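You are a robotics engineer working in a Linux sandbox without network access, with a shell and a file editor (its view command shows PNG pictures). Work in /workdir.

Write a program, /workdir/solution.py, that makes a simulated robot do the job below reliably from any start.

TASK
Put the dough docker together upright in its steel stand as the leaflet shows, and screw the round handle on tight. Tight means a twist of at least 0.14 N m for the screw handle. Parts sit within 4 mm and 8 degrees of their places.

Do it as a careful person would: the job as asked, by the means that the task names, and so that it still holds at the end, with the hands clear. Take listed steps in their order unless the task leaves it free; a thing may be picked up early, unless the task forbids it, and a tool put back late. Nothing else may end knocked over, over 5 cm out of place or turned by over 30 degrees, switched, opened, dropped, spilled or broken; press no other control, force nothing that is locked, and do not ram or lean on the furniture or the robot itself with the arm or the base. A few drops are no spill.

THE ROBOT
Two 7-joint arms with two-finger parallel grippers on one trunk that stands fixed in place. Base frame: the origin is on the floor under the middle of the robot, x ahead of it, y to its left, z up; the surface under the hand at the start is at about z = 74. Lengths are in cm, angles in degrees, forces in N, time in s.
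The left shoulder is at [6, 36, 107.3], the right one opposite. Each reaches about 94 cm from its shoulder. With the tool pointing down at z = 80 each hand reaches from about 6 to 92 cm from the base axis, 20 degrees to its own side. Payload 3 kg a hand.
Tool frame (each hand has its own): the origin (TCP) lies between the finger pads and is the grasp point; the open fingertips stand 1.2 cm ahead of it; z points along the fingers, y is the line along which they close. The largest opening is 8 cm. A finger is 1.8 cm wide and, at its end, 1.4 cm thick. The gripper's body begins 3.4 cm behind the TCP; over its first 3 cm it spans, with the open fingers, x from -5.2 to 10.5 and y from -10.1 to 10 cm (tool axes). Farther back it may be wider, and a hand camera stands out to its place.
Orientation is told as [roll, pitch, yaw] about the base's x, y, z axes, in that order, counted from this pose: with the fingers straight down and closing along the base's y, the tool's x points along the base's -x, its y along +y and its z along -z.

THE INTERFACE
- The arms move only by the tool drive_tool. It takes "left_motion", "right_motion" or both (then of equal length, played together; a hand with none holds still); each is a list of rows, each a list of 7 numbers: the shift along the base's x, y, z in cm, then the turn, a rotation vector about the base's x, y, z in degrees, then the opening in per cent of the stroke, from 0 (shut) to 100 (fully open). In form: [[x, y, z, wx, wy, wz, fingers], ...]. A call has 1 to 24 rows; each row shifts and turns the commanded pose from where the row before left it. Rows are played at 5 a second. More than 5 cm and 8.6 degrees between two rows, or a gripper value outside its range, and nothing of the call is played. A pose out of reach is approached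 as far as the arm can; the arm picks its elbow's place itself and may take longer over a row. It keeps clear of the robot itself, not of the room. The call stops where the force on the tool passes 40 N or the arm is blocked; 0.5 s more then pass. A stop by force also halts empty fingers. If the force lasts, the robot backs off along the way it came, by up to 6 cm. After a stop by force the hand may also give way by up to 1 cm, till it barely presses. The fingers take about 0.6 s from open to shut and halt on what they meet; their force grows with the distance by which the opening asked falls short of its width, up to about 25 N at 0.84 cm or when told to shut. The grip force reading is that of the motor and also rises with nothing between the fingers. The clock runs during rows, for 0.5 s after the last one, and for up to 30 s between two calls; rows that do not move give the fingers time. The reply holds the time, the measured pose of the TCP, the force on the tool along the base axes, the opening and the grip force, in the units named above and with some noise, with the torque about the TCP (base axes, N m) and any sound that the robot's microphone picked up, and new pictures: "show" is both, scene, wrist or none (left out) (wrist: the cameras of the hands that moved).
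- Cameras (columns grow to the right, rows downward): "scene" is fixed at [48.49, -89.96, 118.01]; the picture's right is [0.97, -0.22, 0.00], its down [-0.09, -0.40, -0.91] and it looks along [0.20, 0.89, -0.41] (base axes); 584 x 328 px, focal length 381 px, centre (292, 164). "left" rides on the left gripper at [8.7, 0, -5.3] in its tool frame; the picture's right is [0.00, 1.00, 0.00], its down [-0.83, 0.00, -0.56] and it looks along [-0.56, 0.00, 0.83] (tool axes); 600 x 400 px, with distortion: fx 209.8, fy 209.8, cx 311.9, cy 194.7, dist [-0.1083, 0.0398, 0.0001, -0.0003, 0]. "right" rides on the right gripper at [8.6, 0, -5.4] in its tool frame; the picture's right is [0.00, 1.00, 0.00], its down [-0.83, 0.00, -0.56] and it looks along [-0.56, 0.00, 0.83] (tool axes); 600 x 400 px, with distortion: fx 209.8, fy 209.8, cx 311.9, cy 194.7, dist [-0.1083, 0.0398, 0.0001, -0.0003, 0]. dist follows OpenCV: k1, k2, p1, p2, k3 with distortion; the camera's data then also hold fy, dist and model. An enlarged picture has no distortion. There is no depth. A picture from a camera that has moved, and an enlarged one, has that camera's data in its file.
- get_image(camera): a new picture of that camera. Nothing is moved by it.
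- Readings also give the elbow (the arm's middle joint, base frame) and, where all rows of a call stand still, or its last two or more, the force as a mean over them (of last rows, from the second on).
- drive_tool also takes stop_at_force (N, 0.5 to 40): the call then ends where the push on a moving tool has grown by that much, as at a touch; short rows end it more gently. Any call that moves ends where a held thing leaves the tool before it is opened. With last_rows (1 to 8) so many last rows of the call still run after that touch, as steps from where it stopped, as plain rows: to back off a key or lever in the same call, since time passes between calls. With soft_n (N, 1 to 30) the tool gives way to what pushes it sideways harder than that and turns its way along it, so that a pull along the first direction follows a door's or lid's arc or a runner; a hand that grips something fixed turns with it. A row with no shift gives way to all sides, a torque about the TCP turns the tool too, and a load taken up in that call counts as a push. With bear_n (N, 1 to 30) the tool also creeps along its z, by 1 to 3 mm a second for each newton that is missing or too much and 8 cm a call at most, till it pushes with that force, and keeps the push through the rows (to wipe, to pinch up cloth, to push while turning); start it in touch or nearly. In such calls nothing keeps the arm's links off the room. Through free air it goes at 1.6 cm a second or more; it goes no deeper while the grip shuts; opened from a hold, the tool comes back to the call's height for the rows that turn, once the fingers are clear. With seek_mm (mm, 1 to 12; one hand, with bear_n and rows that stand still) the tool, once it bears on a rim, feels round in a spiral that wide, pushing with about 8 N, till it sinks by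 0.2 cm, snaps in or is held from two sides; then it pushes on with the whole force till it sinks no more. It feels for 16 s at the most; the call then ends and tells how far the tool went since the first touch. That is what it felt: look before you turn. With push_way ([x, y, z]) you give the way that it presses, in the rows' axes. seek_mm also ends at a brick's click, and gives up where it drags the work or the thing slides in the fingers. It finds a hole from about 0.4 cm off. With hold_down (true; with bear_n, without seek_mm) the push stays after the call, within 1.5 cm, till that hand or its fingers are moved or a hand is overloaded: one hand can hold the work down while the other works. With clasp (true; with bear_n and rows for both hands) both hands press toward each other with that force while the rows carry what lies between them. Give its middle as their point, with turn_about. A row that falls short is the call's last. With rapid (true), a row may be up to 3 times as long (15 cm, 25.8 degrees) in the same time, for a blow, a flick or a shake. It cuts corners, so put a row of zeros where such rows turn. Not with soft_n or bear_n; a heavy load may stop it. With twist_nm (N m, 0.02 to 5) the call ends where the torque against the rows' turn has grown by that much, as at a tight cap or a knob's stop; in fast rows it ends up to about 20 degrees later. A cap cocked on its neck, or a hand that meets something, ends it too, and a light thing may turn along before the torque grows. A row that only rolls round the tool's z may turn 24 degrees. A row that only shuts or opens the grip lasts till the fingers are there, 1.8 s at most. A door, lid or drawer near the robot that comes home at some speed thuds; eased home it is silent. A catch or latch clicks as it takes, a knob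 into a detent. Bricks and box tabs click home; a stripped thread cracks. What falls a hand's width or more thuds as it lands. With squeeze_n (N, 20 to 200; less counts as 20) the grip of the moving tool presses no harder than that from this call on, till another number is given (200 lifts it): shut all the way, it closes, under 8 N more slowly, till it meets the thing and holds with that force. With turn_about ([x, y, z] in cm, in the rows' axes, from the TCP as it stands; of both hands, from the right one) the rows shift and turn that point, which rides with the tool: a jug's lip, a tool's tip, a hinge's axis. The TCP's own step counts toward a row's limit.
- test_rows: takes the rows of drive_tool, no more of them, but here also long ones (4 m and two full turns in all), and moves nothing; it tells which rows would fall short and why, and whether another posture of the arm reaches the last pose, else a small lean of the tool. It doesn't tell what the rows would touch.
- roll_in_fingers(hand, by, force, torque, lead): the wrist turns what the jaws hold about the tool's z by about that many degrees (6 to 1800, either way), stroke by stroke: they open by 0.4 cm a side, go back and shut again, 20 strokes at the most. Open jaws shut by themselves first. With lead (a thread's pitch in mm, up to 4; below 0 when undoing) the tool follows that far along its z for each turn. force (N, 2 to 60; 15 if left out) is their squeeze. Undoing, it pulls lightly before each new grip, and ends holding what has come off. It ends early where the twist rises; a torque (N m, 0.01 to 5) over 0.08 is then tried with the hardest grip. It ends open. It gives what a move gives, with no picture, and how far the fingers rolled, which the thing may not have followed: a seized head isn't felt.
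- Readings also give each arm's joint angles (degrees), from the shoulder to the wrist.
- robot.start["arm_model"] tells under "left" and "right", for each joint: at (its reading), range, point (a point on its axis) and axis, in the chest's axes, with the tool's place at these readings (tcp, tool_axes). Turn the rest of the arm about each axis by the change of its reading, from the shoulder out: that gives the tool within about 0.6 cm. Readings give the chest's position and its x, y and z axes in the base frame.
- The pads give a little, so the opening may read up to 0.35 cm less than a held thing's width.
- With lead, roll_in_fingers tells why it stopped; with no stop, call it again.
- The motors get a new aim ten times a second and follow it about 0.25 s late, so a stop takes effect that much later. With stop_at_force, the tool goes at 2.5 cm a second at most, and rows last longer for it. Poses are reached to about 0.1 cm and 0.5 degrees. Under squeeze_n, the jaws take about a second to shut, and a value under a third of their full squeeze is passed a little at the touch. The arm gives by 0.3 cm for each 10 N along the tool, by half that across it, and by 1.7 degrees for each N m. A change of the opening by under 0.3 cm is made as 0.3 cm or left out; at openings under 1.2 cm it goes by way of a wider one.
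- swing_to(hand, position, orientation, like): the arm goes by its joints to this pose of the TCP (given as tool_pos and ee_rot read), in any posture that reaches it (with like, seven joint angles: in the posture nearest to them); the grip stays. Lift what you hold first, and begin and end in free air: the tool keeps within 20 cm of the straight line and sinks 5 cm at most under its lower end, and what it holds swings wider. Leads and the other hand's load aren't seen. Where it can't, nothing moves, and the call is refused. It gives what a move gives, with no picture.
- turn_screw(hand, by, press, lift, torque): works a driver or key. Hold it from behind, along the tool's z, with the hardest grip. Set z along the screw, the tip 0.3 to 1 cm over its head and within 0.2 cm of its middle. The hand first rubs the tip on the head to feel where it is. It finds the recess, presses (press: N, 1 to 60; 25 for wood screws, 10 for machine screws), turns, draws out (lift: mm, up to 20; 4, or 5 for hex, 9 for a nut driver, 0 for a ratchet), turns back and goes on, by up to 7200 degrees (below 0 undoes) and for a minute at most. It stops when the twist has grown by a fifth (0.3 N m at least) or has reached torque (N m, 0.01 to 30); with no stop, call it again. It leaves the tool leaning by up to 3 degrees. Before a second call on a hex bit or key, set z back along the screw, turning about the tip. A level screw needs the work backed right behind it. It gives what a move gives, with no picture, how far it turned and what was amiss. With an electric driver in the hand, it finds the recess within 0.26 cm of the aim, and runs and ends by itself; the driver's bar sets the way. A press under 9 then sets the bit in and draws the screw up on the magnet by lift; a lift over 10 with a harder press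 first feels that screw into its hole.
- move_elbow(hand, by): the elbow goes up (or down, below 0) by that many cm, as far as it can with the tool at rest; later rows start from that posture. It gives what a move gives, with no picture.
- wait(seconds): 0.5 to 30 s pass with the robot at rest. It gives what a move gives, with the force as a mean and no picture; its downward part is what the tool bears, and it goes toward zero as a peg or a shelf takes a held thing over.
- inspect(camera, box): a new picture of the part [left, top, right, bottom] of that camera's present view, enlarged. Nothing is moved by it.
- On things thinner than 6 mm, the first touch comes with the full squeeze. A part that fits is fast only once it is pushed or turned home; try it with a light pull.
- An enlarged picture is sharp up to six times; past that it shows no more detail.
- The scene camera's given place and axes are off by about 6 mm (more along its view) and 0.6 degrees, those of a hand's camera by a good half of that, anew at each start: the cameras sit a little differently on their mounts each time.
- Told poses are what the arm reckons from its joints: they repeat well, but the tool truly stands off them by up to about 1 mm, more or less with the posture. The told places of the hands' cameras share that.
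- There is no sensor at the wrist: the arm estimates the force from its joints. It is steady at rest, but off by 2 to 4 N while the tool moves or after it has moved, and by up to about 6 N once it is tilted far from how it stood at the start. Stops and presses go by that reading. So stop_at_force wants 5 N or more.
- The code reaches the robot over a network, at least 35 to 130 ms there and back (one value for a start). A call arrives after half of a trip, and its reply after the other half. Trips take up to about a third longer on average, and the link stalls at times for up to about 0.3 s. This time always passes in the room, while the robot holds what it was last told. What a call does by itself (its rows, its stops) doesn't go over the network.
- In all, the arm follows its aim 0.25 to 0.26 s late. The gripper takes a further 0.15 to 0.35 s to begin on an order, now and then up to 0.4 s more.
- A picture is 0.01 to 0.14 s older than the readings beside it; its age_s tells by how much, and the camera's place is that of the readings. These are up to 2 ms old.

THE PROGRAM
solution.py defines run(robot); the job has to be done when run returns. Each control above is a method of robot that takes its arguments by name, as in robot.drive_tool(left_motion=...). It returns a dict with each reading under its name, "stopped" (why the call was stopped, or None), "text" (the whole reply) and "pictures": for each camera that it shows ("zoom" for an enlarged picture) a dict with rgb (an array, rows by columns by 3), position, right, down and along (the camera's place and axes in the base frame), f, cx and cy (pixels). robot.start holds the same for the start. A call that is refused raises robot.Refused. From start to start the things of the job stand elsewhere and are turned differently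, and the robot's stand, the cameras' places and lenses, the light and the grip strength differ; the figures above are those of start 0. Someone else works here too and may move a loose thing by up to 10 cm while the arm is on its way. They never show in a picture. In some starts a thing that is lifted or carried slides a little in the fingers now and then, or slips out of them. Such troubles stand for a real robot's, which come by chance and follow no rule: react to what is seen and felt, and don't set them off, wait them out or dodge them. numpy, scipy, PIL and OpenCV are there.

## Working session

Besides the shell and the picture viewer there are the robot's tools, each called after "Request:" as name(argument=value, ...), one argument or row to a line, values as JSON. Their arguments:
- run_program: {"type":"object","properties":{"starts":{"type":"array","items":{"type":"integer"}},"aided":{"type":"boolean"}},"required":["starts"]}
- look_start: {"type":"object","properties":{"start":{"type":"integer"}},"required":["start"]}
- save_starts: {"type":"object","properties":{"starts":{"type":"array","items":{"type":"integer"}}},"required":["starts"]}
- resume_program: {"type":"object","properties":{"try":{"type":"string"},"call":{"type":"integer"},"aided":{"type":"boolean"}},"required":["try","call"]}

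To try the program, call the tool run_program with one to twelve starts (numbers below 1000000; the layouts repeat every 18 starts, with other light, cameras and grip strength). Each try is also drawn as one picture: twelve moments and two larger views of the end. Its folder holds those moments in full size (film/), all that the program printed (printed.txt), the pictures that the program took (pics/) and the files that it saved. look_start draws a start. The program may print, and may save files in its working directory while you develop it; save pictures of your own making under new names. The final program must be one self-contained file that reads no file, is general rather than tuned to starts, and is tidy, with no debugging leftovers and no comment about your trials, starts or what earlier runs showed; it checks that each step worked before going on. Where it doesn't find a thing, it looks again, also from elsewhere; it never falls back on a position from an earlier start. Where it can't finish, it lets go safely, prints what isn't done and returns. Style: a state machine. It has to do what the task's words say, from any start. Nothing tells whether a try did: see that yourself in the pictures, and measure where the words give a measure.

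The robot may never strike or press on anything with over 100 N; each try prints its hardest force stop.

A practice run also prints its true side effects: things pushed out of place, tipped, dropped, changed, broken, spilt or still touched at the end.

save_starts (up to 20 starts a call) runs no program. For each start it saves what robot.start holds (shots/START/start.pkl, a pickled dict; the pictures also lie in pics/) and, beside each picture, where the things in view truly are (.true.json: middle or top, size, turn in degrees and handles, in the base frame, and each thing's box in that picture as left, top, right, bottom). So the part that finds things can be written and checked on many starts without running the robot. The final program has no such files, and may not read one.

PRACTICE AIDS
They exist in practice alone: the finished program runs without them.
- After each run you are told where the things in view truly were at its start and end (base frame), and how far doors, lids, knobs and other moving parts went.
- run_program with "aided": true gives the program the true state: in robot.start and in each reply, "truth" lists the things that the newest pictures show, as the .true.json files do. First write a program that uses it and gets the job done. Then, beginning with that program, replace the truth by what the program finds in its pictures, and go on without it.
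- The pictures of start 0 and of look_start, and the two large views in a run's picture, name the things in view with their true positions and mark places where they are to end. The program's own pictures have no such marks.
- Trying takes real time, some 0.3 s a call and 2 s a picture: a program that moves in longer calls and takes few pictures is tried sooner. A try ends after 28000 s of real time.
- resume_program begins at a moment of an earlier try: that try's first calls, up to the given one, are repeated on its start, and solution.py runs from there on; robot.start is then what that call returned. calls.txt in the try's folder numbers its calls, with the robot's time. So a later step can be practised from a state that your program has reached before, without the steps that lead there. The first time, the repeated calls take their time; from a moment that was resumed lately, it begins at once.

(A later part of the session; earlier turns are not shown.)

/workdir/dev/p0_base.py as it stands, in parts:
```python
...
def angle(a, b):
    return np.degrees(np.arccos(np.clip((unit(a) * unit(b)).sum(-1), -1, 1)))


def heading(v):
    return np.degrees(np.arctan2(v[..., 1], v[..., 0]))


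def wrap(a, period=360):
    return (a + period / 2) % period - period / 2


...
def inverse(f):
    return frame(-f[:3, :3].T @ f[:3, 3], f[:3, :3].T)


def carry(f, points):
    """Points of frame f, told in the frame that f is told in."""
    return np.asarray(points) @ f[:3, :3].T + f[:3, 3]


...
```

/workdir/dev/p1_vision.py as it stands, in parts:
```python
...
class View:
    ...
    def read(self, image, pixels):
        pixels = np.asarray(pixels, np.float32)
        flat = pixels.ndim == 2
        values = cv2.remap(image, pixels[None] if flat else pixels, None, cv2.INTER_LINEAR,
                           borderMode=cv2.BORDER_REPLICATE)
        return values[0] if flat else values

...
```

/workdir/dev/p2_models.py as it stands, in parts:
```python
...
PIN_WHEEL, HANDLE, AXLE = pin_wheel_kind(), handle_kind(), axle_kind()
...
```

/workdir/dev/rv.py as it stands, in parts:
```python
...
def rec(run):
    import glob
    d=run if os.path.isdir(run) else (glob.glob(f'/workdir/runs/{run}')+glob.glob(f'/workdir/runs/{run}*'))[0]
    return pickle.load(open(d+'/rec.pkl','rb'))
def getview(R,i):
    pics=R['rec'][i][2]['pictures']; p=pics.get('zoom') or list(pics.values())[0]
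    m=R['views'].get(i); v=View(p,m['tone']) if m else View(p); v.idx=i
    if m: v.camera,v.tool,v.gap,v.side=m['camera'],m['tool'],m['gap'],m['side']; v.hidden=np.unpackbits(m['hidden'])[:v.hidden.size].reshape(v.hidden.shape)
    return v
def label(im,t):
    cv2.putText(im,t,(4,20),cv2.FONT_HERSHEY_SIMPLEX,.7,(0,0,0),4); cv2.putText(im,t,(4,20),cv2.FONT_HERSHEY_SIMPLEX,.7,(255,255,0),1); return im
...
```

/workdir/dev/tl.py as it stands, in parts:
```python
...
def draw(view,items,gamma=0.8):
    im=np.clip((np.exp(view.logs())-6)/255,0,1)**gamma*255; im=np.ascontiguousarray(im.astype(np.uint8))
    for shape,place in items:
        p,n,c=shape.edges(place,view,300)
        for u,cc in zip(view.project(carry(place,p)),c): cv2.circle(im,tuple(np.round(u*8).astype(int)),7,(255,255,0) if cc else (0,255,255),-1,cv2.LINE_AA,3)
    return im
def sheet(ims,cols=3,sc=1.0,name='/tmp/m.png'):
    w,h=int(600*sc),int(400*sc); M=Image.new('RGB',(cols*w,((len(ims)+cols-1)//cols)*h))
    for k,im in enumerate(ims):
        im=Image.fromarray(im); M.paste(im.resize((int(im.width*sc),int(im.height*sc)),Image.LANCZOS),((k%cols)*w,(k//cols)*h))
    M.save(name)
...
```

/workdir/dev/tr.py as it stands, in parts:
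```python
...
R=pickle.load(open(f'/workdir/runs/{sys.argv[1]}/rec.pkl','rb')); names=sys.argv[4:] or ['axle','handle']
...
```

Request:
run_program(
  starts=[90,91,92,93,94,95,96,97,98],
  aided=true,
)

```text
start 90: the program ran to its end; ended at 757 s after 463 calls; force stops 0; side effects: none; picture: runs/031_start90/film.png
truly, at the start (base frame, cm): docker axle middle [76.4, -26.9, 85.0], turned -92.0 degrees; guide wheel middle [57.4, -31.8, 75.6], turned 12.0 degrees; pin wheel middle [78.4, 15.0, 75.9], turned 12.0 degrees; spacer middle [77.9, -31.2, 75.7], turned 56.0 degrees; pin wheel middle [53.1, 22.6, 74.7], turned 158.0 degrees; spacer middle [77.2, -39.8, 75.7], turned 6.0 degrees; pin wheel middle [68.9, 12.9, 75.9], turned 16.0 degrees; spacer middle [80.9, -24.3, 75.7], turned 114.0 degrees; pin wheel middle [68.5, 22.2, 75.9], turned 51.0 degrees; guide wheel middle [48.5, -40.6, 74.5], turned -44.0 degrees; screw handle middle [63.0, -16.5, 75.2], turned -116.0 degrees; docker stand middle [69.5, -8.5, 76.6], turned -90.0 degrees; axle board middle [69.2, -32.2, 76.1], turned -92.0 degrees; pin wheel board middle [68.5, 15.5, 75.0], turned -90.0 degrees; docker leaflet middle [95.6, -8.1, 87.3], turned -89.0 degrees
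truly, at the end (base frame, cm): docker axle middle [69.5, -8.5, 84.8], turned -91.0 degrees; guide wheel middle [69.5, -8.4, 83.1], turned -43.0 degrees; pin wheel middle [69.5, -8.4, 86.7], turned 57.0 degrees; spacer middle [69.5, -8.4, 87.9], turned 148.0 degrees; pin wheel middle [69.4, -8.5, 91.4], turned -33.0 degrees; spacer middle [69.4, -8.5, 90.2], turned 78.0 degrees; pin wheel middle [69.5, -8.5, 84.3], turned 122.0 degrees; spacer middle [69.5, -8.4, 85.5], turned 127.0 degrees; pin wheel middle [69.5, -8.5, 89.0], turned 147.0 degrees; guide wheel middle [69.4, -8.5, 92.6], turned -18.0 degrees; screw handle middle [69.5, -8.5, 96.8], turned -40.0 degrees; axle board middle [69.2, -32.2, 76.1], turned -92.0 degrees; sprinkles middle [48.5, 69.5, 77.3], turned 0.0 degrees; pin wheel board middle [68.5, 15.5, 75.0], turned -90.0 degrees
Step 1: the axle is in place.
Setback: the axle is not where it was.
Setback: the axle is not where it was.
Step 2: the guide wheel is in place.
Step 3: the pin wheel is in place.
Step 4: the spacer is in place.
Setback: the pin wheel is not where it was.
Step 5: the pin wheel is in place.
Step 6: the spacer is in place.
Step 7: the pin wheel is in place.
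Step 8: the spacer is in place.
Step 9: the pin wheel is in place.
Step 10: the guide wheel is in place.
Step 11: the handle is in place.
Done: the docker is together and its handle is tight.

start 91: the program ran to its end; ended at 742 s after 414 calls; force stops 0; side effects: none; picture: runs/031_start91/film.png
truly, at the start (base frame, cm): docker axle middle [70.5, -22.0, 85.0], turned -90.0 degrees; guide wheel middle [53.4, -24.1, 75.7], turned 81.0 degrees; pin wheel middle [58.8, 10.9, 75.9], turned -139.0 degrees; spacer middle [61.2, -16.8, 75.2], turned -36.0 degrees; pin wheel middle [48.3, 26.1, 74.7], turned 23.0 degrees; spacer middle [61.7, -38.2, 75.1], turned -164.0 degrees; pin wheel middle [68.3, 10.7, 75.9], turned 136.0 degrees; spacer middle [77.9, -33.9, 74.5], turned 56.0 degrees; pin wheel middle [64.1, 23.8, 75.9], turned 146.0 degrees; guide wheel middle [55.1, -36.3, 75.7], turned 104.0 degrees; screw handle middle [64.8, -29.5, 76.4], turned -74.0 degrees; axle board middle [63.5, -27.5, 76.1], turned -90.0 degrees; pin wheel board middle [62.7, 19.8, 75.0], turned -90.0 degrees; docker stand middle [64.5, -3.5, 76.6], turned -90.0 degrees; docker leaflet middle [90.9, -8.2, 87.3], turned -91.0 degrees
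truly, at the end (base frame, cm): docker axle middle [64.5, -3.5, 84.8], turned -91.0 degrees; guide wheel middle [64.5, -3.5, 83.1], turned 100.0 degrees; pin wheel middle [64.6, -3.5, 86.7], turned -150.0 degrees; spacer middle [64.5, -3.5, 85.5], turned 75.0 degrees; pin wheel middle [64.5, -3.5, 91.4], turned -60.0 degrees; spacer middle [64.5, -3.5, 90.2], turned 30.0 degrees; pin wheel middle [64.6, -3.5, 84.3], turned 120.0 degrees; spacer middle [64.5, -3.5, 87.9], turned 83.0 degrees; pin wheel middle [64.6, -3.5, 89.0], turned 120.0 degrees; guide wheel middle [64.5, -3.5, 92.6], turned 116.0 degrees; screw handle middle [64.5, -3.5, 96.8], turned -60.0 degrees; axle board middle [63.5, -27.5, 76.1], turned -90.0 degrees; pin wheel board middle [62.7, 19.8, 75.0], turned -90.0 degrees
Step 1: the axle is in place.
Step 2: the guide wheel is in place.
Step 3: the pin wheel is in place.
Step 4: the spacer is in place.
Step 5: the pin wheel is in place.
Step 6: the spacer is in place.
Step 7: the pin wheel is in place.
Step 8: the spacer is in place.
Step 9: the pin wheel is in place.
Step 10: the guide wheel is in place.
Step 11: the handle is in place.
Done: the docker is together and its handle is tight.

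start 92: the program ran to its end; ended at 760 s after 432 calls; force stops 0; side effects: none; picture: runs/031_start92/film.png
truly, at the start (base frame, cm): docker axle middle [70.4, -16.5, 85.0], turned -89.0 degrees; guide wheel middle [56.7, -11.9, 75.6], turned 81.0 degrees; pin wheel middle [61.4, 17.1, 75.9], turned 155.0 degrees; spacer middle [50.3, -17.8, 75.0], turned 74.0 degrees; pin wheel middle [55.0, 35.0, 75.7], turned -117.0 degrees; spacer middle [63.6, -24.1, 75.7], turned 166.0 degrees; pin wheel middle [72.4, 22.1, 75.9], turned -49.0 degrees; spacer middle [74.0, -13.1, 75.7], turned 5.0 degrees; pin wheel middle [70.5, 30.9, 75.9], turned 10.0 degrees; guide wheel middle [51.8, -27.7, 75.7], turned 26.0 degrees; screw handle middle [72.3, -21.4, 76.4], turned 119.0 degrees; pin wheel board middle [62.9, 25.2, 75.0], turned -84.0 degrees; axle board middle [63.5, -22.1, 76.1], turned -89.0 degrees; docker stand middle [64.5, 1.5, 76.6], turned -90.0 degrees; docker leaflet middle [90.6, -0.6, 87.3], turned -89.0 degrees
truly, at the end (base frame, cm): docker axle middle [64.5, 1.5, 84.8], turned -92.0 degrees; guide wheel middle [64.6, 1.5, 83.1], turned 24.0 degrees; pin wheel middle [64.5, 1.5, 84.3], turned 118.0 degrees; spacer middle [64.5, 1.5, 87.9], turned -9.0 degrees; pin wheel middle [64.5, 1.5, 91.4], turned 119.0 degrees; spacer middle [64.5, 1.5, 90.2], turned 119.0 degrees; pin wheel middle [64.5, 1.5, 86.7], turned -92.0 degrees; spacer middle [64.6, 1.5, 85.5], turned 22.0 degrees; pin wheel middle [64.5, 1.5, 89.0], turned -2.0 degrees; guide wheel middle [64.5, 1.5, 92.6], turned 143.0 degrees; screw handle middle [64.5, 1.5, 96.8], turned -39.0 degrees; pin wheel board middle [62.9, 25.2, 75.0], turned -84.0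 degrees; axle board middle [63.4, -22.0, 76.1], turned -89.0 degrees
Step 1: the axle is in place.
Step 2: the guide wheel is in place.
Step 3: the pin wheel is in place.
Step 4: the spacer is in place.
Step 5: the pin wheel is in place.
Step 6: the spacer is in place.
Step 7: the pin wheel is in place.
Step 8: the spacer is in place.
Setback: the pin wheel caught 1.2 cm down its way.
Step 9: the pin wheel is in place.
Step 10: the guide wheel is in place.
Step 11: the handle is in place.
Done: the docker is together and its handle is tight.

start 93: the program ran to its end; ended at 781 s after 456 calls; force stops 0; side effects: none; picture: runs/031_start93/film.png
truly, at the start (base frame, cm): docker axle middle [75.9, -28.3, 85.0], turned -92.0 degrees; guide wheel middle [79.3, -42.0, 75.7], turned 152.0 degrees; pin wheel middle [65.0, 10.2, 75.9], turned -43.0 degrees; spacer middle [64.4, -34.2, 75.7], turned -101.0 degrees; pin wheel middle [64.8, 30.7, 74.7], turned -124.0 degrees; spacer middle [80.0, -25.7, 75.7], turned 25.0 degrees; pin wheel middle [79.1, 11.4, 75.4], turned -161.0 degrees; spacer middle [71.3, -38.7, 75.7], turned -56.0 degrees; pin wheel middle [71.3, 21.7, 75.9], turned -89.0 degrees; guide wheel middle [59.5, -39.8, 75.7], turned -165.0 degrees; screw handle middle [71.1, -33.2, 76.4], turned 111.0 degrees; pin wheel board middle [67.4, 17.1, 75.0], turned -89.0 degrees; docker stand middle [69.5, -8.5, 76.6], turned -90.0 degrees; axle board middle [68.8, -33.6, 76.1], turned -92.0 degrees
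truly, at the end (base frame, cm): docker axle middle [69.5, -8.5, 84.8], turned -89.0 degrees; guide wheel middle [69.5, -8.4, 92.6], turned -177.0 degrees; pin wheel middle [69.5, -8.5, 84.3], turned -31.0 degrees; spacer middle [69.5, -8.4, 90.2], turned -75.0 degrees; pin wheel middle [69.5, -8.4, 91.4], turned -60.0 degrees; spacer middle [69.5, -8.4, 85.5], turned 31.0 degrees; pin wheel middle [69.5, -8.4, 86.7], turned 90.0 degrees; spacer middle [69.4, -8.4, 87.9], turned 12.0 degrees; pin wheel middle [69.4, -8.5, 89.0], turned 0.0 degrees; guide wheel middle [69.5, -8.5, 83.1], turned -147.0 degrees; screw handle middle [69.5, -8.5, 96.8], turned -79.0 degrees; axle board middle [68.8, -33.6, 76.1], turned -92.0 degrees; pin wheel board middle [67.4, 17.1, 75.0], turned -89.0 degrees; sprinkles middle [48.5, 69.5, 77.3], turned 0.0 degrees
Step 1: the axle is in place.
Step 2: the guide wheel is in place.
Step 3: the pin wheel is in place.
Step 4: the spacer is in place.
Step 5: the pin wheel is in place.
Setback: the spacer is not where it was.
Step 6: the spacer is in place.
Step 7: the pin wheel is in place.
Step 8: the spacer is in place.
Step 9: the pin wheel is in place.
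Step 10: the guide wheel is in place.
Setback: the handle is not where it was.
Step 11: the handle is in place.
Done: the docker is together and its handle is tight.

start 94: the program ran to its end; ended at 611 s after 370 calls; force stops 0; side effects: none; picture: runs/031_start94/film.png
truly, at the start (base frame, cm): docker axle middle [70.5, -22.0, 85.0], turned -90.0 degrees; guide wheel middle [66.5, -37.2, 75.7], turned -178.0 degrees; pin wheel middle [57.5, 16.1, 75.9], turned -81.0 degrees; spacer middle [65.4, -21.0, 75.7], turned 59.0 degrees; pin wheel middle [48.3, 27.0, 74.7], turned 89.0 degrees; spacer middle [58.5, -22.8, 75.7], turned 105.0 degrees; pin wheel middle [74.0, 16.4, 75.9], turned 159.0 degrees; spacer middle [74.0, -35.5, 75.7], turned -21.0 degrees; pin wheel middle [63.1, 30.5, 75.9], turned -37.0 degrees; guide wheel middle [45.5, -31.6, 74.5], turned 164.0 degrees; screw handle middle [59.8, -33.2, 76.4], turned 36.0 degrees; axle board middle [63.5, -27.5, 76.1], turned -90.0 degrees; docker stand middle [64.5, -3.5, 76.6], turned -90.0 degrees; pin wheel board middle [62.6, 22.0, 75.0], turned -81.0 degrees
truly, at the end (base frame, cm): docker axle middle [64.5, -3.5, 84.8], turned -91.0 degrees; guide wheel middle [64.5, -3.5, 83.1], turned -152.0 degrees; pin wheel middle [64.5, -3.4, 84.3], turned -122.0 degrees; spacer middle [64.5, -3.5, 85.5], turned 116.0 degrees; pin wheel middle [64.5, -3.5, 91.4], turned 28.0 degrees; spacer middle [64.5, -3.5, 87.9], turned 118.0 degrees; pin wheel middle [64.5, -3.4, 86.7], turned 118.0 degrees; spacer middle [64.5, -3.4, 90.2], turned 9.0 degrees; pin wheel middle [64.5, -3.4, 89.0], turned -62.0 degrees; guide wheel middle [64.5, -3.5, 92.6], turned 149.0 degrees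; screw handle middle [64.5, -3.5, 96.8], turned -83.0 degrees; axle board middle [63.5, -27.5, 76.1], turned -90.0 degrees; pin wheel board middle [62.6, 22.0, 75.0], turned -81.0 degrees
Step 1: the axle is in place.
Step 2: the guide wheel is in place.
Step 3: the pin wheel is in place.
Step 4: the spacer is in place.
Step 5: the pin wheel is in place.
Step 6: the spacer is in place.
Step 7: the pin wheel is in place.
Step 8: the spacer is in place.
Step 9: the pin wheel is in place.
Step 10: the guide wheel is in place.
Step 11: the handle is in place.
Done: the docker is together and its handle is tight.

start 95: the program ran to its end; ended at 627 s after 356 calls; force stops 0; side effects: none; picture: runs/031_start95/film.png
truly, at the start (base frame, cm): docker axle middle [70.5, -27.0, 85.0], turned -90.0 degrees; guide wheel middle [51.4, -24.8, 75.5], turned -121.0 degrees; pin wheel middle [56.7, 5.7, 75.9], turned 8.0 degrees; spacer middle [63.0, -38.7, 75.7], turned -70.0 degrees; pin wheel middle [47.7, 18.2, 74.7], turned 66.0 degrees; spacer middle [67.4, -42.0, 75.7], turned 51.0 degrees; pin wheel middle [73.0, 10.0, 75.9], turned -180.0 degrees; spacer middle [74.7, -37.3, 75.7], turned -151.0 degrees; pin wheel middle [66.8, 23.0, 75.9], turned -54.0 degrees; guide wheel middle [52.6, -34.7, 75.7], turned 115.0 degrees; screw handle middle [54.9, -49.7, 75.2], turned -131.0 degrees; axle board middle [63.5, -32.5, 76.1], turned -90.0 degrees; pin wheel board middle [63.5, 15.5, 75.0], turned -90.0 degrees; docker stand middle [64.5, -8.5, 76.6], turned -90.0 degrees
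truly, at the end (base frame, cm): docker axle middle [64.5, -8.5, 84.8], turned -89.0 degrees; guide wheel middle [64.6, -8.5, 83.1], turned -144.0 degrees; pin wheel middle [64.5, -8.4, 84.3], turned -31.0 degrees; spacer middle [64.5, -8.4, 85.5], turned -77.0 degrees; pin wheel middle [64.6, -8.4, 91.4], turned 29.0 degrees; spacer middle [64.6, -8.4, 90.2], turned 105.0 degrees; pin wheel middle [64.5, -8.5, 86.7], turned 149.0 degrees; spacer middle [64.5, -8.5, 87.9], turned -126.0 degrees; pin wheel middle [64.6, -8.5, 89.0], turned -61.0 degrees; guide wheel middle [64.6, -8.4, 92.6], turned 155.0 degrees; screw handle middle [64.5, -8.5, 96.8], turned -41.0 degrees; axle board middle [63.5, -32.5, 76.1], turned -90.0 degrees; pin wheel board middle [63.5, 15.5, 75.0], turned -90.0 degrees; sprinkles middle [43.5, 69.5, 77.3], turned 0.0 degrees; docker stand middle [64.5, -8.5, 76.6], turned -90.0 degrees
Step 1: the axle is in place.
Step 2: the guide wheel is in place.
Step 3: the pin wheel is in place.
Step 4: the spacer is in place.
Step 5: the pin wheel is in place.
Step 6: the spacer is in place.
Step 7: the pin wheel is in place.
Step 8: the spacer is in place.
Step 9: the pin wheel is in place.
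Step 10: the guide wheel is in place.
Step 11: the handle is in place.
Done: the docker is together and its handle is tight.

start 96: the program ran to its end; ended at 692 s after 432 calls; force stops 0; side effects: none; picture: runs/031_start96/film.png
truly, at the start (base frame, cm): docker axle middle [75.0, -22.4, 85.0], turned -88.0 degrees; guide wheel middle [56.9, -23.0, 75.7], turned -13.0 degrees; pin wheel middle [66.4, 13.3, 75.9], turned 100.0 degrees; spacer middle [64.3, -26.0, 75.7], turned 150.0 degrees; pin wheel middle [63.8, 33.0, 75.0], turned -51.0 degrees; spacer middle [81.0, -21.1, 74.5], turned 81.0 degrees; pin wheel middle [76.8, 16.8, 75.9], turned 176.0 degrees; spacer middle [80.6, -25.3, 74.5], turned 29.0 degrees; pin wheel middle [78.0, 29.0, 75.9], turned -47.0 degrees; guide wheel middle [61.3, -36.2, 75.7], turned -139.0 degrees; screw handle middle [76.2, -36.7, 76.4], turned 116.0 degrees; axle board middle [68.1, -28.1, 76.1], turned -88.0 degrees; docker stand middle [69.5, -3.5, 76.6], turned -90.0 degrees; pin wheel board middle [69.1, 21.6, 75.0], turned -85.0 degrees; docker leaflet middle [95.2, -5.0, 87.3], turned -93.0 degrees
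truly, at the end (base frame, cm): docker axle middle [69.5, -3.4, 84.8], turned -91.0 degrees; guide wheel middle [69.5, -3.4, 83.1], turned -62.0 degrees; pin wheel middle [69.5, -3.4, 84.3], turned 88.0 degrees; spacer middle [69.5, -3.4, 87.9], turned 165.0 degrees; pin wheel middle [69.5, -3.4, 91.4], turned 178.0 degrees; spacer middle [69.5, -3.4, 85.5], turned 88.0 degrees; pin wheel middle [69.5, -3.4, 86.7], turned 178.0 degrees; spacer middle [69.5, -3.4, 90.2], turned 50.0 degrees; pin wheel middle [69.5, -3.4, 89.0], turned -93.0 degrees; guide wheel middle [69.5, -3.4, 92.6], turned -82.0 degrees; screw handle middle [69.5, -3.4, 96.8], turned -78.0 degrees; axle board middle [68.1, -28.1, 76.1], turned -88.0 degrees; pin wheel board middle [69.1, 21.6, 75.0], turned -85.0 degrees
Setback: the axle does not find its way in.
Step 1: the axle is in place.
Step 2: the guide wheel is in place.
Step 3: the pin wheel is in place.
Step 4: the spacer is in place.
Step 5: the pin wheel is in place.
Step 6: the spacer is in place.
Step 7: the pin wheel is in place.
Step 8: the spacer is in place.
Step 9: the pin wheel is in place.
Step 10: the guide wheel is in place.
Step 11: the handle is in place.
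Done: the docker is together and its handle is tight.

start 97: the program ran to its end; ended at 717 s after 403 calls; force stops 0; side effects: none; picture: runs/031_start97/film.png
truly, at the start (base frame, cm): docker axle middle [75.5, -22.0, 85.0], turned -90.0 degrees; guide wheel middle [80.1, -37.6, 75.5], turned 84.0 degrees; pin wheel middle [60.6, 13.0, 75.9], turned -94.0 degrees; spacer middle [61.1, -26.8, 75.7], turned -106.0 degrees; pin wheel middle [58.8, 31.7, 75.4], turned -86.0 degrees; spacer middle [55.9, -29.0, 75.0], turned 159.0 degrees; pin wheel middle [77.9, 9.3, 75.4], turned -34.0 degrees; spacer middle [79.6, -20.8, 75.7], turned 176.0 degrees; pin wheel middle [74.2, 27.4, 75.9], turned -19.0 degrees; guide wheel middle [61.8, -34.4, 75.7], turned 8.0 degrees; screw handle middle [67.6, -29.1, 76.4], turned -70.0 degrees; axle board middle [68.5, -27.5, 76.1], turned -90.0 degrees; docker stand middle [69.5, -3.5, 76.6], turned -90.0 degrees; pin wheel board middle [68.5, 20.5, 75.0], turned -90.0 degrees
truly, at the end (base frame, cm): docker axle middle [69.5, -3.5, 84.8], turned -91.0 degrees; guide wheel middle [69.4, -3.5, 92.6], turned 118.0 degrees; pin wheel middle [69.4, -3.5, 86.7], turned -121.0 degrees; spacer middle [69.5, -3.4, 87.9], turned -137.0 degrees; pin wheel middle [69.4, -3.5, 91.4], turned 150.0 degrees; spacer middle [69.4, -3.5, 90.2], turned 131.0 degrees; pin wheel middle [69.5, -3.5, 84.3], turned -65.0 degrees; spacer middle [69.4, -3.5, 85.5], turned 146.0 degrees; pin wheel middle [69.5, -3.4, 89.0], turned -91.0 degrees; guide wheel middle [69.5, -3.5, 83.1], turned -27.0 degrees; screw handle middle [69.5, -3.5, 96.8], turned -50.0 degrees; axle board middle [68.5, -27.5, 76.1], turned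 -90.0 degrees; pin wheel board middle [68.5, 20.5, 75.0], turned -90.0 degrees
Step 1: the axle is in place.
Step 2: the guide wheel is in place.
Step 3: the pin wheel is in place.
Step 4: the spacer is in place.
Step 5: the pin wheel is in place.
Step 6: the spacer is in place.
Step 7: the pin wheel is in place.
Setback: the spacer is not where it was.
Step 8: the spacer is in place.
Step 9: the pin wheel is in place.
Step 10: the guide wheel is in place.
Step 11: the handle is in place.
Done: the docker is together and its handle is tight.

start 98: the program ran to its end; ended at 628 s after 376 calls; force stops 0; side effects: none; picture: runs/031_start98/film.png
truly, at the start (base frame, cm): docker axle middle [70.5, -27.0, 85.0], turned -90.0 degrees; guide wheel middle [60.4, -23.1, 75.7], turned 174.0 degrees; pin wheel middle [56.9, 9.3, 75.9], turned -85.0 degrees; spacer middle [66.0, -42.1, 75.7], turned 28.0 degrees; pin wheel middle [54.8, 23.9, 75.9], turned -76.0 degrees; spacer middle [66.0, -31.4, 75.7], turned -90.0 degrees; pin wheel middle [70.4, 10.5, 75.9], turned 135.0 degrees; spacer middle [52.4, -31.8, 75.7], turned 53.0 degrees; pin wheel middle [67.8, 26.2, 75.5], turned 179.0 degrees; guide wheel middle [51.4, -38.9, 75.5], turned 45.0 degrees; screw handle middle [58.9, -33.6, 76.4], turned -152.0 degrees; pin wheel board middle [62.4, 14.8, 75.0], turned -85.0 degrees; axle board middle [63.5, -32.5, 76.1], turned -90.0 degrees; docker stand middle [64.5, -8.5, 76.6], turned -90.0 degrees
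truly, at the end (base frame, cm): docker axle middle [64.5, -8.5, 84.8], turned -90.0 degrees; guide wheel middle [64.5, -8.5, 83.1], turned -172.0 degrees; pin wheel middle [64.5, -8.5, 84.3], turned -117.0 degrees; spacer middle [64.5, -8.5, 90.2], turned 72.0 degrees; pin wheel middle [64.4, -8.4, 89.0], turned -177.0 degrees; spacer middle [64.5, -8.4, 85.5], turned -77.0 degrees; pin wheel middle [64.5, -8.5, 86.7], turned 123.0 degrees; spacer middle [64.4, -8.4, 87.9], turned 68.0 degrees; pin wheel middle [64.5, -8.5, 91.4], turned 33.0 degrees; guide wheel middle [64.5, -8.5, 92.6], turned 150.0 degrees; screw handle middle [64.5, -8.5, 96.8], turned -29.0 degrees; axle board middle [63.5, -32.5, 76.1], turned -90.0 degrees; pin wheel board middle [62.4, 14.8, 75.0], turned -85.0 degrees; sprinkles middle [43.5, 69.5, 77.3], turned 0.0 degrees; docker stand middle [64.5, -8.5, 76.6], turned -90.0 degrees
Step 1: the axle is in place.
Step 2: the guide wheel is in place.
Step 3: the pin wheel is in place.
Step 4: the spacer is in place.
Step 5: the pin wheel is in place.
Step 6: the spacer is in place.
Step 7: the pin wheel is in place.
Step 8: the spacer is in place.
Step 9: the pin wheel is in place.
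Step 10: the guide wheel is in place.
Step 11: the handle is in place.
Done: the docker is together and its handle is tight.
```

```bash
cd /workdir && for s in 90 92 96; do echo == $s; grep -n -B12 "SETBACK" runs/031_start$s/log.txt | grep -v "STATE\|fixtures\|views" | cut -c1-250 | head -42; done
```

```text
== 90
38-[100 t113]   probe axle (0, 0) sunk 4.63 of 4.83
40-[104 t119]     move_elbow right {'hand': 'right', 'by': 30} pos [65.33, -1.28, 98.97] [0.0, 0.2, 23.4] F [1.0, -1.5, 0.4] T [0.22, 0.07, -0.1] gap 8.0 | None ['right hand out of reach, approached as far as the arm can: row 1']
41-[107 t120]   fit#18 axle [104, 106] [69.47 -8.46 94.65] axis [ 0.   -0.01  1.  ] tilt 0.4 yaw 0.2 score 0.59 (0.0s)
43-[107 t120]   plan guide wheel right [ 57.47 -31.82  76.74  -0.     3.11  -1.31] held [-0.06  0.    1.12] tau 30 gap 7.0 cost 5.2 without [] (0.4s)
45-[109 t123]   fit#19 guide wheel [36, 38, 108] [ 57.42 -31.8   75.59] axis [-0.45  0.01  0.89] tilt 26.8 yaw 122.8 score 0.89 (0.1s)
47-[118 t133]   inhand#20 guide wheel [117] [-0.11 -0.02  1.17] moved [-0.02 -0.02  0.07] [-0.17 -0.23  0.36] scores [0.84 0.84 0.47 0.85 0.31 0.08] gap 5.01
48-[118 t133]   mouth#21 [114, 116] [69.41 -8.47 94.64] axis [-0.    0.01  1.  ] tilt 0.4 yaw 0.2 score 0.17
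49:[118 t133] SETBACK the axle is not where it was
52-[124 t138]   inhand#22 guide wheel [123] [-0.11 -0.01  1.21] moved [0.   0.01 0.04] [ 0.22  0.28 -0.06] scores [0.86 0.86 0.86 0.86 0.35 0.06] gap 5.01
53-[124 t138]   mouth#23 [120, 122] [69.41 -8.45 94.62] axis [-0.    0.01  1.  ] tilt 0.4 yaw 0.2 score 0.17
54:[124 t138] SETBACK the axle is not where it was
--
91-[198 t227]   inhand#32 spacer [197] [ 0.02 -0.01  0.99] moved [ 0.02 -0.01  0.04] [-0.2   1.2  -0.07] scores [0.79 0.79 0.32 0.21 0.25 0.2 ] gap 2.05
92-[198 t227]   mouth#33 [194, 196] [69.52 -8.44 94.59] axis [-0. -0.  1.] tilt 0.3 yaw 0.1 score 0.55
94-[204 t236]   probe spacer (0, 0) sunk 4.83 of 4.85
96-[207 t239]   fit#34 spacer [206] [69.6  -8.33 85.34] axis [-0.01 -0.01  1.  ] tilt 1.0 yaw -0.6 score 0.71 (0.0s)
98-[207 t239]   plan pin wheel left [ 78.33  14.89  76.87   0.09 -10.81 -63.48] held [0.17 0.   0.91] tau 10 gap 7.2 cost 4.1 without [] (0.3s)
100-[210 t246]     move_elbow left {'hand': 'left', 'by': 30} pos [78.32, 14.89, 81.07] [0.2, -10.7, -63.7] F [-1.2, 0.4, 0.4] T [-0.08, -0.28, -0.03] gap 7.15 | None ['left hand out of reach, approached as far as the arm can: row 1']
101-[211 t246]   fit#35 pin wheel [51, 53, 210] [78.32 14.91 75.94] axis [-0.01  0.01  1.  ] tilt 0.8 yaw 11.6 score 0.26 (0.1s)
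102:[211 t246] SETBACK the pin wheel is not where it was
== 92
165-[310 t396]     move_elbow left {'hand': 'left', 'by': 30} pos [68.51, 0.32, 98.75] [-0.2, -9.4, -45.4] F [-1.3, -1.4, -0.1] T [-0.07, -0.1, 0.19] gap 5.22 | None ['left hand out of reach, approached as far as the arm can: row 1']
166-[313 t399]     move_elbow left {'hand': 'left', 'by': 30} pos [65.99, -8.85, 98.81] [-0.2, -9.4, -45.4] F [-1.0, -1.1, -0.1] T [0.04, -0.21, 0.08] gap 5.22 | None ['left hand out of reach, approached as far as the arm can: row 1']
167-[315 t399]   inhand#52 pin wheel [314] [-0.46  0.01  0.74] moved [-0.04  0.01  0.05] [-1.02 -2.86  1.4 ] scores [0.57 0.57 0.08 0.22 0.19 0.08] gap 5.22
168-[315 t399]   mouth#53 [310, 313] [64.52  1.62 94.64] axis [0.01 0.   1.  ] tilt 0.3 yaw 0.1 score 0.68
169-[317 t402]     move_elbow left {'hand': 'left', 'by': 30} pos [64.09, 1.85, 98.34] [-1.4, -6.7, -44.3] F [0.1, -1.9, 1.2] T [0.11, 0.17, 0.03] gap 5.22 | None ['left hand out of reach, approached as far as the arm can: row 1']
171-[322 t407]     drive_tool left {'stop_at_force': 7} pos [64.17, 1.93, 94.75] [-0.7, -7.0, -44.4] F [-0.2, 0.4, 1.6] T [-0.28, -0.06, 0.2] gap 5.22 | stopped in row 1 (left hand): the force on the tool changed by as much as was asked; the commande
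172-[322 t407]   probe pin wheel (0, 0) sunk 1.63 of 4.05
173-[323 t424]     drive_tool left {'bear_n': 5, 'seek_mm': 3, 'push_way': [0, 0, -1]} pos [64.18, 1.69, 94.72] [-0.8, -7.2, -45.1] F [0.0, -1.7, 5.4] T [0.2, -0.1, 0.04] gap 5.22 | None ['the left tool went since the first touch: [-0.02, -0.21, 0.01
174-[324 t425]     drive_tool left {'stop_at_force': 7} pos [64.19, 1.69, 94.72] [-0.8, -7.3, -44.9] F [-0.8, -0.7, 2.8] T [-0.07, -0.13, 0.08] gap 5.22 | stopped in row 1 (left hand): the force on the tool changed by as much as was asked; the comman
175-[325 t442]     drive_tool left {'bear_n': 5, 'seek_mm': 3, 'push_way': [0, 0, -1]} pos [64.13, 1.47, 94.77] [-0.6, -7.0, -45.0] F [-0.1, -0.5, 3.3] T [0.07, -0.09, 0.0] gap 5.22 | None ['the left tool went since the first touch: [-0.04, -0.26, 0.
176-[326 t443]     drive_tool left {'stop_at_force': 7} pos [64.15, 1.49, 94.77] [-0.6, -7.2, -44.7] F [0.0, -0.8, 0.5] T [0.04, -0.06, 0.14] gap 5.22 | stopped in row 1 (left hand): the force on the tool changed by as much as was asked; the commande
177:[326 t443] SETBACK the pin wheel caught 1.2 cm down its way
== 96
43-[109 t123]     drive_tool right {'stop_at_force': 7} pos [69.73, -3.25, 96.12] [0.2, 0.1, 20.4] F [1.7, 0.3, -2.3] T [-0.05, 0.23, 0.21] gap 0.96 | stopped in row 1 (right hand): the force on the tool changed by as much as was asked; the commanded
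44-[109 t123]   probe axle (0.08, 0.14) sunk 0.25 of 4.64
45-[112 t126]     drive_tool right {'stop_at_force': 7} pos [69.61, -3.61, 96.13] [-0.3, -0.1, 20.4] F [1.2, 0.0, -2.5] T [-0.01, 0.03, 0.26] gap 0.96 | stopped in row 1 (right hand): the force on the tool changed by as much as was asked; the command
46-[112 t126]   probe axle (-0.08, -0.14) sunk 0.24 of 4.64
47-[117 t130]     drive_tool right {'stop_at_force': 7} pos [69.59, -3.33, 95.82] [-0.1, 0.0, 20.3] F [1.9, 0.6, -2.7] T [-0.06, -0.07, 0.29] gap 0.96 | stopped in row 1 (right hand): the force on the tool changed by as much as was asked; the command
48-[117 t130]   probe axle (-0.08, 0.14) sunk 0.55 of 4.64
49-[121 t134]     drive_tool right {'stop_at_force': 7} pos [69.7, -3.54, 95.81] [0.3, 0.0, 20.3] F [1.6, 0.9, -1.0] T [-0.01, 0.01, 0.32] gap 0.96 | stopped in row 1 (right hand): the force on the tool changed by as much as was asked; the commanded 
50-[121 t134]   probe axle (0.08, -0.14) sunk 0.56 of 4.64
51-[126 t138]     drive_tool right {'stop_at_force': 7} pos [69.9, -3.36, 95.7] [0.0, 0.3, 20.1] F [2.6, 3.3, -3.3] T [-0.14, 0.08, 0.09] gap 0.96 | stopped in row 1 (right hand): the force on the tool changed by as much as was asked; the commanded p
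52-[126 t138]   probe axle (0.32, 0) sunk 0.67 of 4.64
53-[131 t142]     drive_tool right {'stop_at_force': 7} pos [69.41, -3.57, 96.11] [0.1, 0.0, 20.2] F [0.9, 0.6, -2.2] T [-0.07, -0.06, -0.01] gap 0.96 | stopped in row 1 (right hand): the force on the tool changed by as much as was asked; the command
54-[131 t142]   probe axle (-0.32, 0) sunk 0.26 of 4.64
55:[131 t142] SETBACK the axle does not find its way in
```

```bash
cd /workdir && export OMP_NUM_THREADS=1 OPENBLAS_NUM_THREADS=1 && sed -n 1,80p runs/031_start96/log.txt | grep "axle\|mouth\|calib\|SETB" | grep -v "fixtures\|loose" | cut -c1-200; python3 dev/rv.py 031_start90 3 0.6 f21 f23 f35 f18
```

```text
[0 t0] STATE calibrate 0 mem 93
[7 t7]   calib left [-0.   -0.15 -0.28] [-0.03  0.24 -0.16] score 1.00
[13 t11]   calib right [ 0.29 -0.18  0.71] [-0.01 -0.05 -0.15] score 1.00
[35 t33]   fit#0 axle [32, 34] [ 74.99 -22.39  94.83] axis [ 0. -0.  1.] tilt 0.1 yaw 1.6 score 0.75 (0.1s)
[80 t89]   plan axle right [ 74.98 -22.39  92.11   0.03   0.1   16.83] held [-0.  -0.  -2.7] tau 0 gap 2.8 cost 1.0 without [] (2.1s)
[82 t96]   fit#14 axle [32, 34, 81] [ 74.99 -22.4   94.81] axis [ 0. -0.  1.] tilt 0.1 yaw 2.1 score 0.75 (0.1s)
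[94 t107]   inhand#15 axle [93] [-0.01  0.01 -2.68] moved [-0.02  0.01  0.01] [-0.07  0.06  5.65] scores [0.84 0.85 0.17 0.16 0.83 0.49] gap 0.96
[94 t107]   mouth#16 [89, 92] [69.61 -3.45 73.85] axis [0. 0. 1.] tilt 0.0 yaw -0.0 score 0.72
[98 t112]   probe axle (0, 0) sunk 0.54 of 4.64
[102 t116]   probe axle (0.16, 0) sunk 0.26 of 4.64
[104 t118]   probe axle (-0.16, 0) sunk 0.50 of 4.64
[109 t123]   probe axle (0.08, 0.14) sunk 0.25 of 4.64
[112 t126]   probe axle (-0.08, -0.14) sunk 0.24 of 4.64
[117 t130]   probe axle (-0.08, 0.14) sunk 0.55 of 4.64
[121 t134]   probe axle (0.08, -0.14) sunk 0.56 of 4.64
[126 t138]   probe axle (0.32, 0) sunk 0.67 of 4.64
[131 t142]   probe axle (-0.32, 0) sunk 0.26 of 4.64
[131 t142] SETBACK the axle does not find its way in
[138 t148]   inhand#17 axle [137] [-0.07  0.01 -2.68] moved [-0.06 -0.01 -0.  ] [-0.03  1.56  0.93] scores [0.82 0.82 0.18 0.19 0.57 0.53] gap 0.96
[138 t148]   mouth#18 [134, 136] [69.6  -3.44 73.86] axis [0. 0. 1.] tilt 0.0 yaw -0.1 score 0.72
[144 t154]   probe axle (0, 0) sunk 0.51 of 4.62
[149 t159]   probe axle (0.16, 0) sunk 0.71 of 4.62
[158 t174]   fit#19 axle [154, 157] [69.4  -3.5  94.69] axis [ 0.01 -0.    1.  ] tilt 0.5 yaw -0.0 score 0.52 (0.0s)
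[171 t190]   mouth#22 [166, 169] [69.43 -3.46 94.63] axis [0. 0. 1.] tilt 0.1 yaw -0.0 score 0.65
```

View /tmp/m.png

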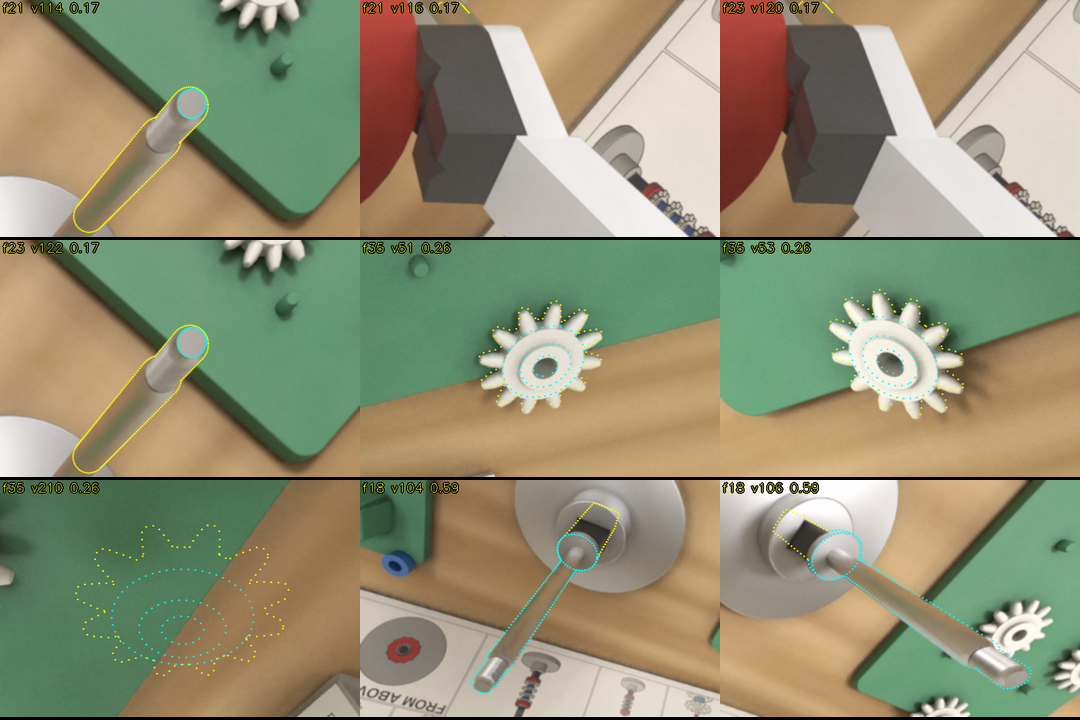

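```bash
cd /workdir && export OMP_NUM_THREADS=1 OPENBLAS_NUM_THREADS=1 && cat dev/tr.py; cat > dev/t27.py <<'EOF'
import sys; sys.argv=sys.argv[:1]
exec(open('/workdir/dev/rv.py').read())
import glob
for run in sorted(glob.glob('/workdir/runs/031_*')+glob.glob('/workdir/runs/028_*')+glob.glob('/workdir/runs/030_*')):
    try: R=rec(run)
    except Exception: continue
    log=open(run+'/log.txt').read()
    for k,f in enumerate(R['fits']):
        if f[0]=='axle' and len(f)==5:
            i=f[1][0]; tr=[t for t in R['rec'][i][2].get('truth',[]) if 'axle'==t['name'].split()[-1]]
            if tr:
                t=tr[0]; c=carry(f[2],Z*-9.8); c0=carry(f[4],Z*-9.8)
                print(run[-11:],k,i,f"true yaw {wrap(t['yaw']+90,180):.1f} tilt {t.get('tilt')} | before {wrap(heading(f[4][:,0]),180):.1f} after {wrap(heading(f[2][:,0]),180):.1f} | tilt before {angle(f[4][:3,2],Z):.1f} after {angle(f[2][:3,2],Z):.1f} | err before {c0-t['centre']} after {c-t['centre']}", log.count('probe axle'))
    del R
EOF
python3 dev/t27.py
```

```text
# tr.py run from to names...  calls with truth
import pickle,numpy as np,sys
R=pickle.load(open(f'/workdir/runs/{sys.argv[1]}/rec.pkl','rb')); names=sys.argv[4:] or ['axle','handle']
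off=0
for i,(n,k,r) in enumerate(R['rec']):
    if not(int(sys.argv[2])<=i+1<=int(sys.argv[3])) or not isinstance(r,dict) or 'time' not in r: continue
    h=k.get('hand') or ('left' if 'left_motion' in k else 'right'); mot=k.get(h+'_motion')
    T=[f"{t['name'].split()[-1 if 'docker' in t['name'] or 'screw' in t['name'] else 0]} {t['centre']} t{t['tilt']} y{t['yaw']:.0f}" for t in r.get('truth',[]) if any(m in t['name'] and 'board' not in t['name'] for m in names)]
    print(i+1,n[:5],h[0],r['time'],r[h+'_tool_pos'],r[h+'_ee_rot'],'gap',r[h+'_finger_gap'],'F',r[h+'_force'],'' if mot is None else (len(mot),np.round(np.sum(mot,0)[:6],1).tolist(),round(mot[-1][6])),(r['stopped'] or '')[:60],r.get('fingers rolled',''),'|',' ; '.join(T), *[l for l in r['text'].split('\n') if 'heard' in l])
028_start70 20 91 true yaw 0.0 tilt 0 | before -0.2 after 2.4 | tilt before 0.3 after 1.0 | err before [ 0.025 -0.007 -0.05 ] after [-0.     0.003 -0.174] 1
028_start71 17 98 true yaw 1.0 tilt 0 | before 0.4 after 1.9 | tilt before 0.1 after 1.1 | err before [ 0.01   0.067 -0.068] after [ 0.019  0.047 -0.171] 1
028_start72 13 97 true yaw 0.0 tilt 0 | before -0.7 after 2.1 | tilt before 0.2 after 1.2 | err before [ 0.003 -0.013 -0.098] after [ 0.056  0.03  -0.147] 1
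028_start73 17 95 true yaw 2.0 tilt 0 | before 1.7 after 2.8 | tilt before 0.1 after 0.9 | err before [ 0.001  0.025 -0.038] after [ 0.011  0.062 -0.14 ] 1
028_start75 13 95 true yaw 0.0 tilt 0 | before -0.5 after 2.2 | tilt before 0.4 after 0.7 | err before [ 0.083 -0.079 -0.029] after [ 0.085 -0.04  -0.161] 1
028_start76 16 95 true yaw 1.0 tilt 0 | before 1.0 after 3.9 | tilt before 0.1 after 1.3 | err before [ 0.046  0.021 -0.045] after [ 0.026  0.028 -0.156] 1
028_start77 15 93 true yaw 1.0 tilt 0 | before 0.1 after 3.9 | tilt before 0.3 after 0.9 | err before [ 0.051 -0.021 -0.079] after [ 0.033  0.012 -0.18 ] 1
028_start78 15 100 true yaw 0.0 tilt 1 | before -0.2 after 2.1 | tilt before 0.4 after 0.5 | err before [-0.062  0.064  0.069] after [-0.067  0.077 -0.049] 1
028_start79 16 95 true yaw 1.0 tilt 0 | before 0.4 after 2.6 | tilt before 0.2 after 1.2 | err before [-0.    -0.002 -0.005] after [ 0.045  0.005 -0.117] 1
028_start80 14 95 true yaw 0.0 tilt 0 | before -0.6 after 1.8 | tilt before 0.1 after 1.0 | err before [ 0.054 -0.018 -0.007] after [ 0.026 -0.04  -0.114] 1
028_start81 17 95 true yaw 8.0 tilt 1 | before 1.3 after 8.6 | tilt before 0.4 after 1.2 | err before [ 0.091 -0.057  1.306] after [ 0.092  0.025 -0.079] 1
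030_start82 15 101 true yaw 0.0 tilt 1 | before -0.6 after 1.6 | tilt before 0.2 after 0.9 | err before [0.171 0.091 0.014] after [ 0.124  0.12  -0.077] 1
030_start83 16 94 true yaw 1.0 tilt 0 | before 0.2 after 2.6 | tilt before 0.3 after 0.7 | err before [ 0.059 -0.031  0.033] after [ 0.049  0.002 -0.103] 0
030_start84 16 95 true yaw 2.0 tilt 0 | before 0.7 after 4.1 | tilt before 0.1 after 0.9 | err before [ 0.212 -0.071 -0.015] after [ 0.204 -0.033 -0.287] 1
030_start85 15 101 true yaw 2.0 tilt 0 | before 1.0 after 2.1 | tilt before 0.2 after 1.0 | err before [-0.103 -0.041 -0.048] after [-0.026  0.014 -0.153] 0
030_start86 14 92 true yaw 1.0 tilt 0 | before 0.7 after 2.7 | tilt before 0.1 after 1.0 | err before [ 0.078 -0.028 -0.047] after [ 0.108 -0.007 -0.145] 47
030_start86 25 169 true yaw 45.0 tilt 91 | before -45.0 after -45.5 | tilt before 90.2 after 90.0 | err before [-0.112 -0.173  0.35 ] after [ 0.029 -0.137  0.377] 47
030_start86 44 309 true yaw 85.0 tilt 1 | before -0.3 after 18.5 | tilt before 0.3 after 0.8 | err before [ 0.086  0.085 -0.527] after [0.013 0.383 0.134] 47
030_start86 46 380 true yaw 66.0 tilt 1 | before -0.3 after 1.5 | tilt before 0.1 after 0.2 | err before [0.009 0.259 0.16 ] after [0.002 0.258 0.138] 47
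030_start86 48 424 true yaw 71.0 tilt 1 | before 5.6 after 6.7 | tilt before 0.4 after 1.0 | err before [-0.009  0.173  0.066] after [-0.095  0.017 -0.141] 47
030_start86 53 456 true yaw 76.0 tilt 0 | before 0.2 after -2.0 | tilt before 0.2 after 1.4 | err before [ 0.114  0.001 -0.097] after [ 0.137 -0.08  -0.217] 47
030_start86 55 504 true yaw 77.0 tilt 3 | before 0.0 after 1.1 | tilt before 0.4 after 1.3 | err before [ 0.282  0.079 -0.203] after [ 0.115 -0.065 -0.17 ] 47
030_start86 57 580 true yaw 75.0 tilt 4 | before -0.1 after 0.8 | tilt before 0.1 after 1.8 | err before [ 0.267  0.188 -0.158] after [ 0.113 -0.019 -0.188] 47
030_start86 59 630 true yaw 72.0 tilt 4 | before -0.5 after -2.0 | tilt before 0.2 after 1.4 | err before [ 0.313  0.088 -0.201] after [ 0.109 -0.038 -0.196] 47
030_start86 64 666 true yaw 16.0 tilt 0 | before -0.4 after 9.2 | tilt before 0.2 after 1.4 | err before [ 0.056 -0.046  0.066] after [ 0.047 -0.066 -0.091] 47
030_start87 16 94 true yaw 2.0 tilt 0 | before 0.7 after 3.5 | tilt before 0.1 after 0.8 | err before [-0.003 -0.042 -0.032] after [-0.024 -0.006 -0.134] 0
030_start88 19 92 true yaw 0.0 tilt 0 | before -0.3 after 1.9 | tilt before 0.5 after 1.3 | err before [-0.012  0.017 -0.028] after [ 0.028 -0.033 -0.158] 1
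030_start89 16 98 true yaw 0.0 tilt 0 | before -0.3 after 0.8 | tilt before 0.1 after 1.1 | err before [-0.033  0.041 -0.037] after [-0.041 -0.002 -0.17 ] 1
031_start90 16 92 true yaw -2.0 tilt 0 | before -0.8 after -4.9 | tilt before 0.2 after 0.3 | err before [-0.034  0.084 -0.038] after [-0.046  0.088 -0.063] 1
031_start91 15 101 true yaw 2.0 tilt 1 | before 2.3 after -0.9 | tilt before 0.3 after 0.3 | err before [ 0.184  0.02  -0.05 ] after [ 0.09  -0.012 -0.081] 1
031_start92 16 97 true yaw 0.0 tilt 0 | before 0.7 after -0.3 | tilt before 0.2 after 0.3 | err before [-0.038  0.045 -0.026] after [0.015 0.054 0.013] 1
031_start93 17 97 true yaw -1.0 tilt 1 | before -0.5 after -5.4 | tilt before 0.2 after 0.3 | err before [ 0.167 -0.091 -0.086] after [ 0.123 -0.076 -0.154] 4
031_start94 13 97 true yaw 1.0 tilt 1 | before 1.8 after -3.3 | tilt before 0.5 after 0.5 | err before [-0.009  0.075  0.069] after [-0.066  0.048  0.014] 2
031_start95 12 95 true yaw -1.0 tilt 0 | before -0.5 after -4.0 | tilt before 0.4 after 0.6 | err before [ 0.062 -0.002 -0.039] after [ 0.017 -0.056 -0.028] 1
031_start96 15 93 true yaw 0.0 tilt 0 | before 0.1 after -5.6 | tilt before 0.2 after 0.3 | err before [-0.009 -0.027  0.022] after [-0.001 -0.008  0.011] 11
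031_start96 17 137 true yaw 4.0 tilt 1 | before 0.2 after -0.7 | tilt before 0.2 after 1.5 | err before [0.208 0.116 0.001] after [0.019 0.044 0.007] 11
031_start97 15 98 true yaw -1.0 tilt 0 | before 0.6 after -3.0 | tilt before 0.2 after 0.4 | err before [ 0.156 -0.042 -0.007] after [ 0.106 -0.026  0.008] 1
031_start98 13 98 true yaw 0.0 tilt 0 | before 0.7 after 2.6 | tilt before 0.1 after 0.4 | err before [-0.035 -0.064 -0.027] after [-0.02  -0.04  -0.041] 1
```

```bash
cd /workdir && export OMP_NUM_THREADS=1 OPENBLAS_NUM_THREADS=1 && cat > dev/t28.py <<'EOF'
import sys; sys.argv=sys.argv[:1]
exec(open('/workdir/dev/rv.py').read())
ims=[]
for run,k in (('031_start96',15),('031_start98',13),('028_start81',17)):
    R=rec(run); f=R['fits'][k]; v=getview(R,f[1][0])
    print(v.f, np.linalg.norm(v.camera[:3,3]-carry(f[2],Z*-16)), carry(inverse(f[4]),v.camera[:3,3]))
    for p,n in ((f[4],'before'),(f[2],'after')): ims.append(label(draw(v,[(AXLE.shape,p)],0.55),run[-2:]+n))
sheet(ims,2,0.9)
EOF
python3 dev/t28.py
```

```text
1046.0 19.81546854466264 [-8.201 -1.898  1.926]
1057.5 19.98660265008515 [-8.144 -1.916  2.116]
1200.8 22.434426386807576 [-8.957 -2.191  2.997]
```

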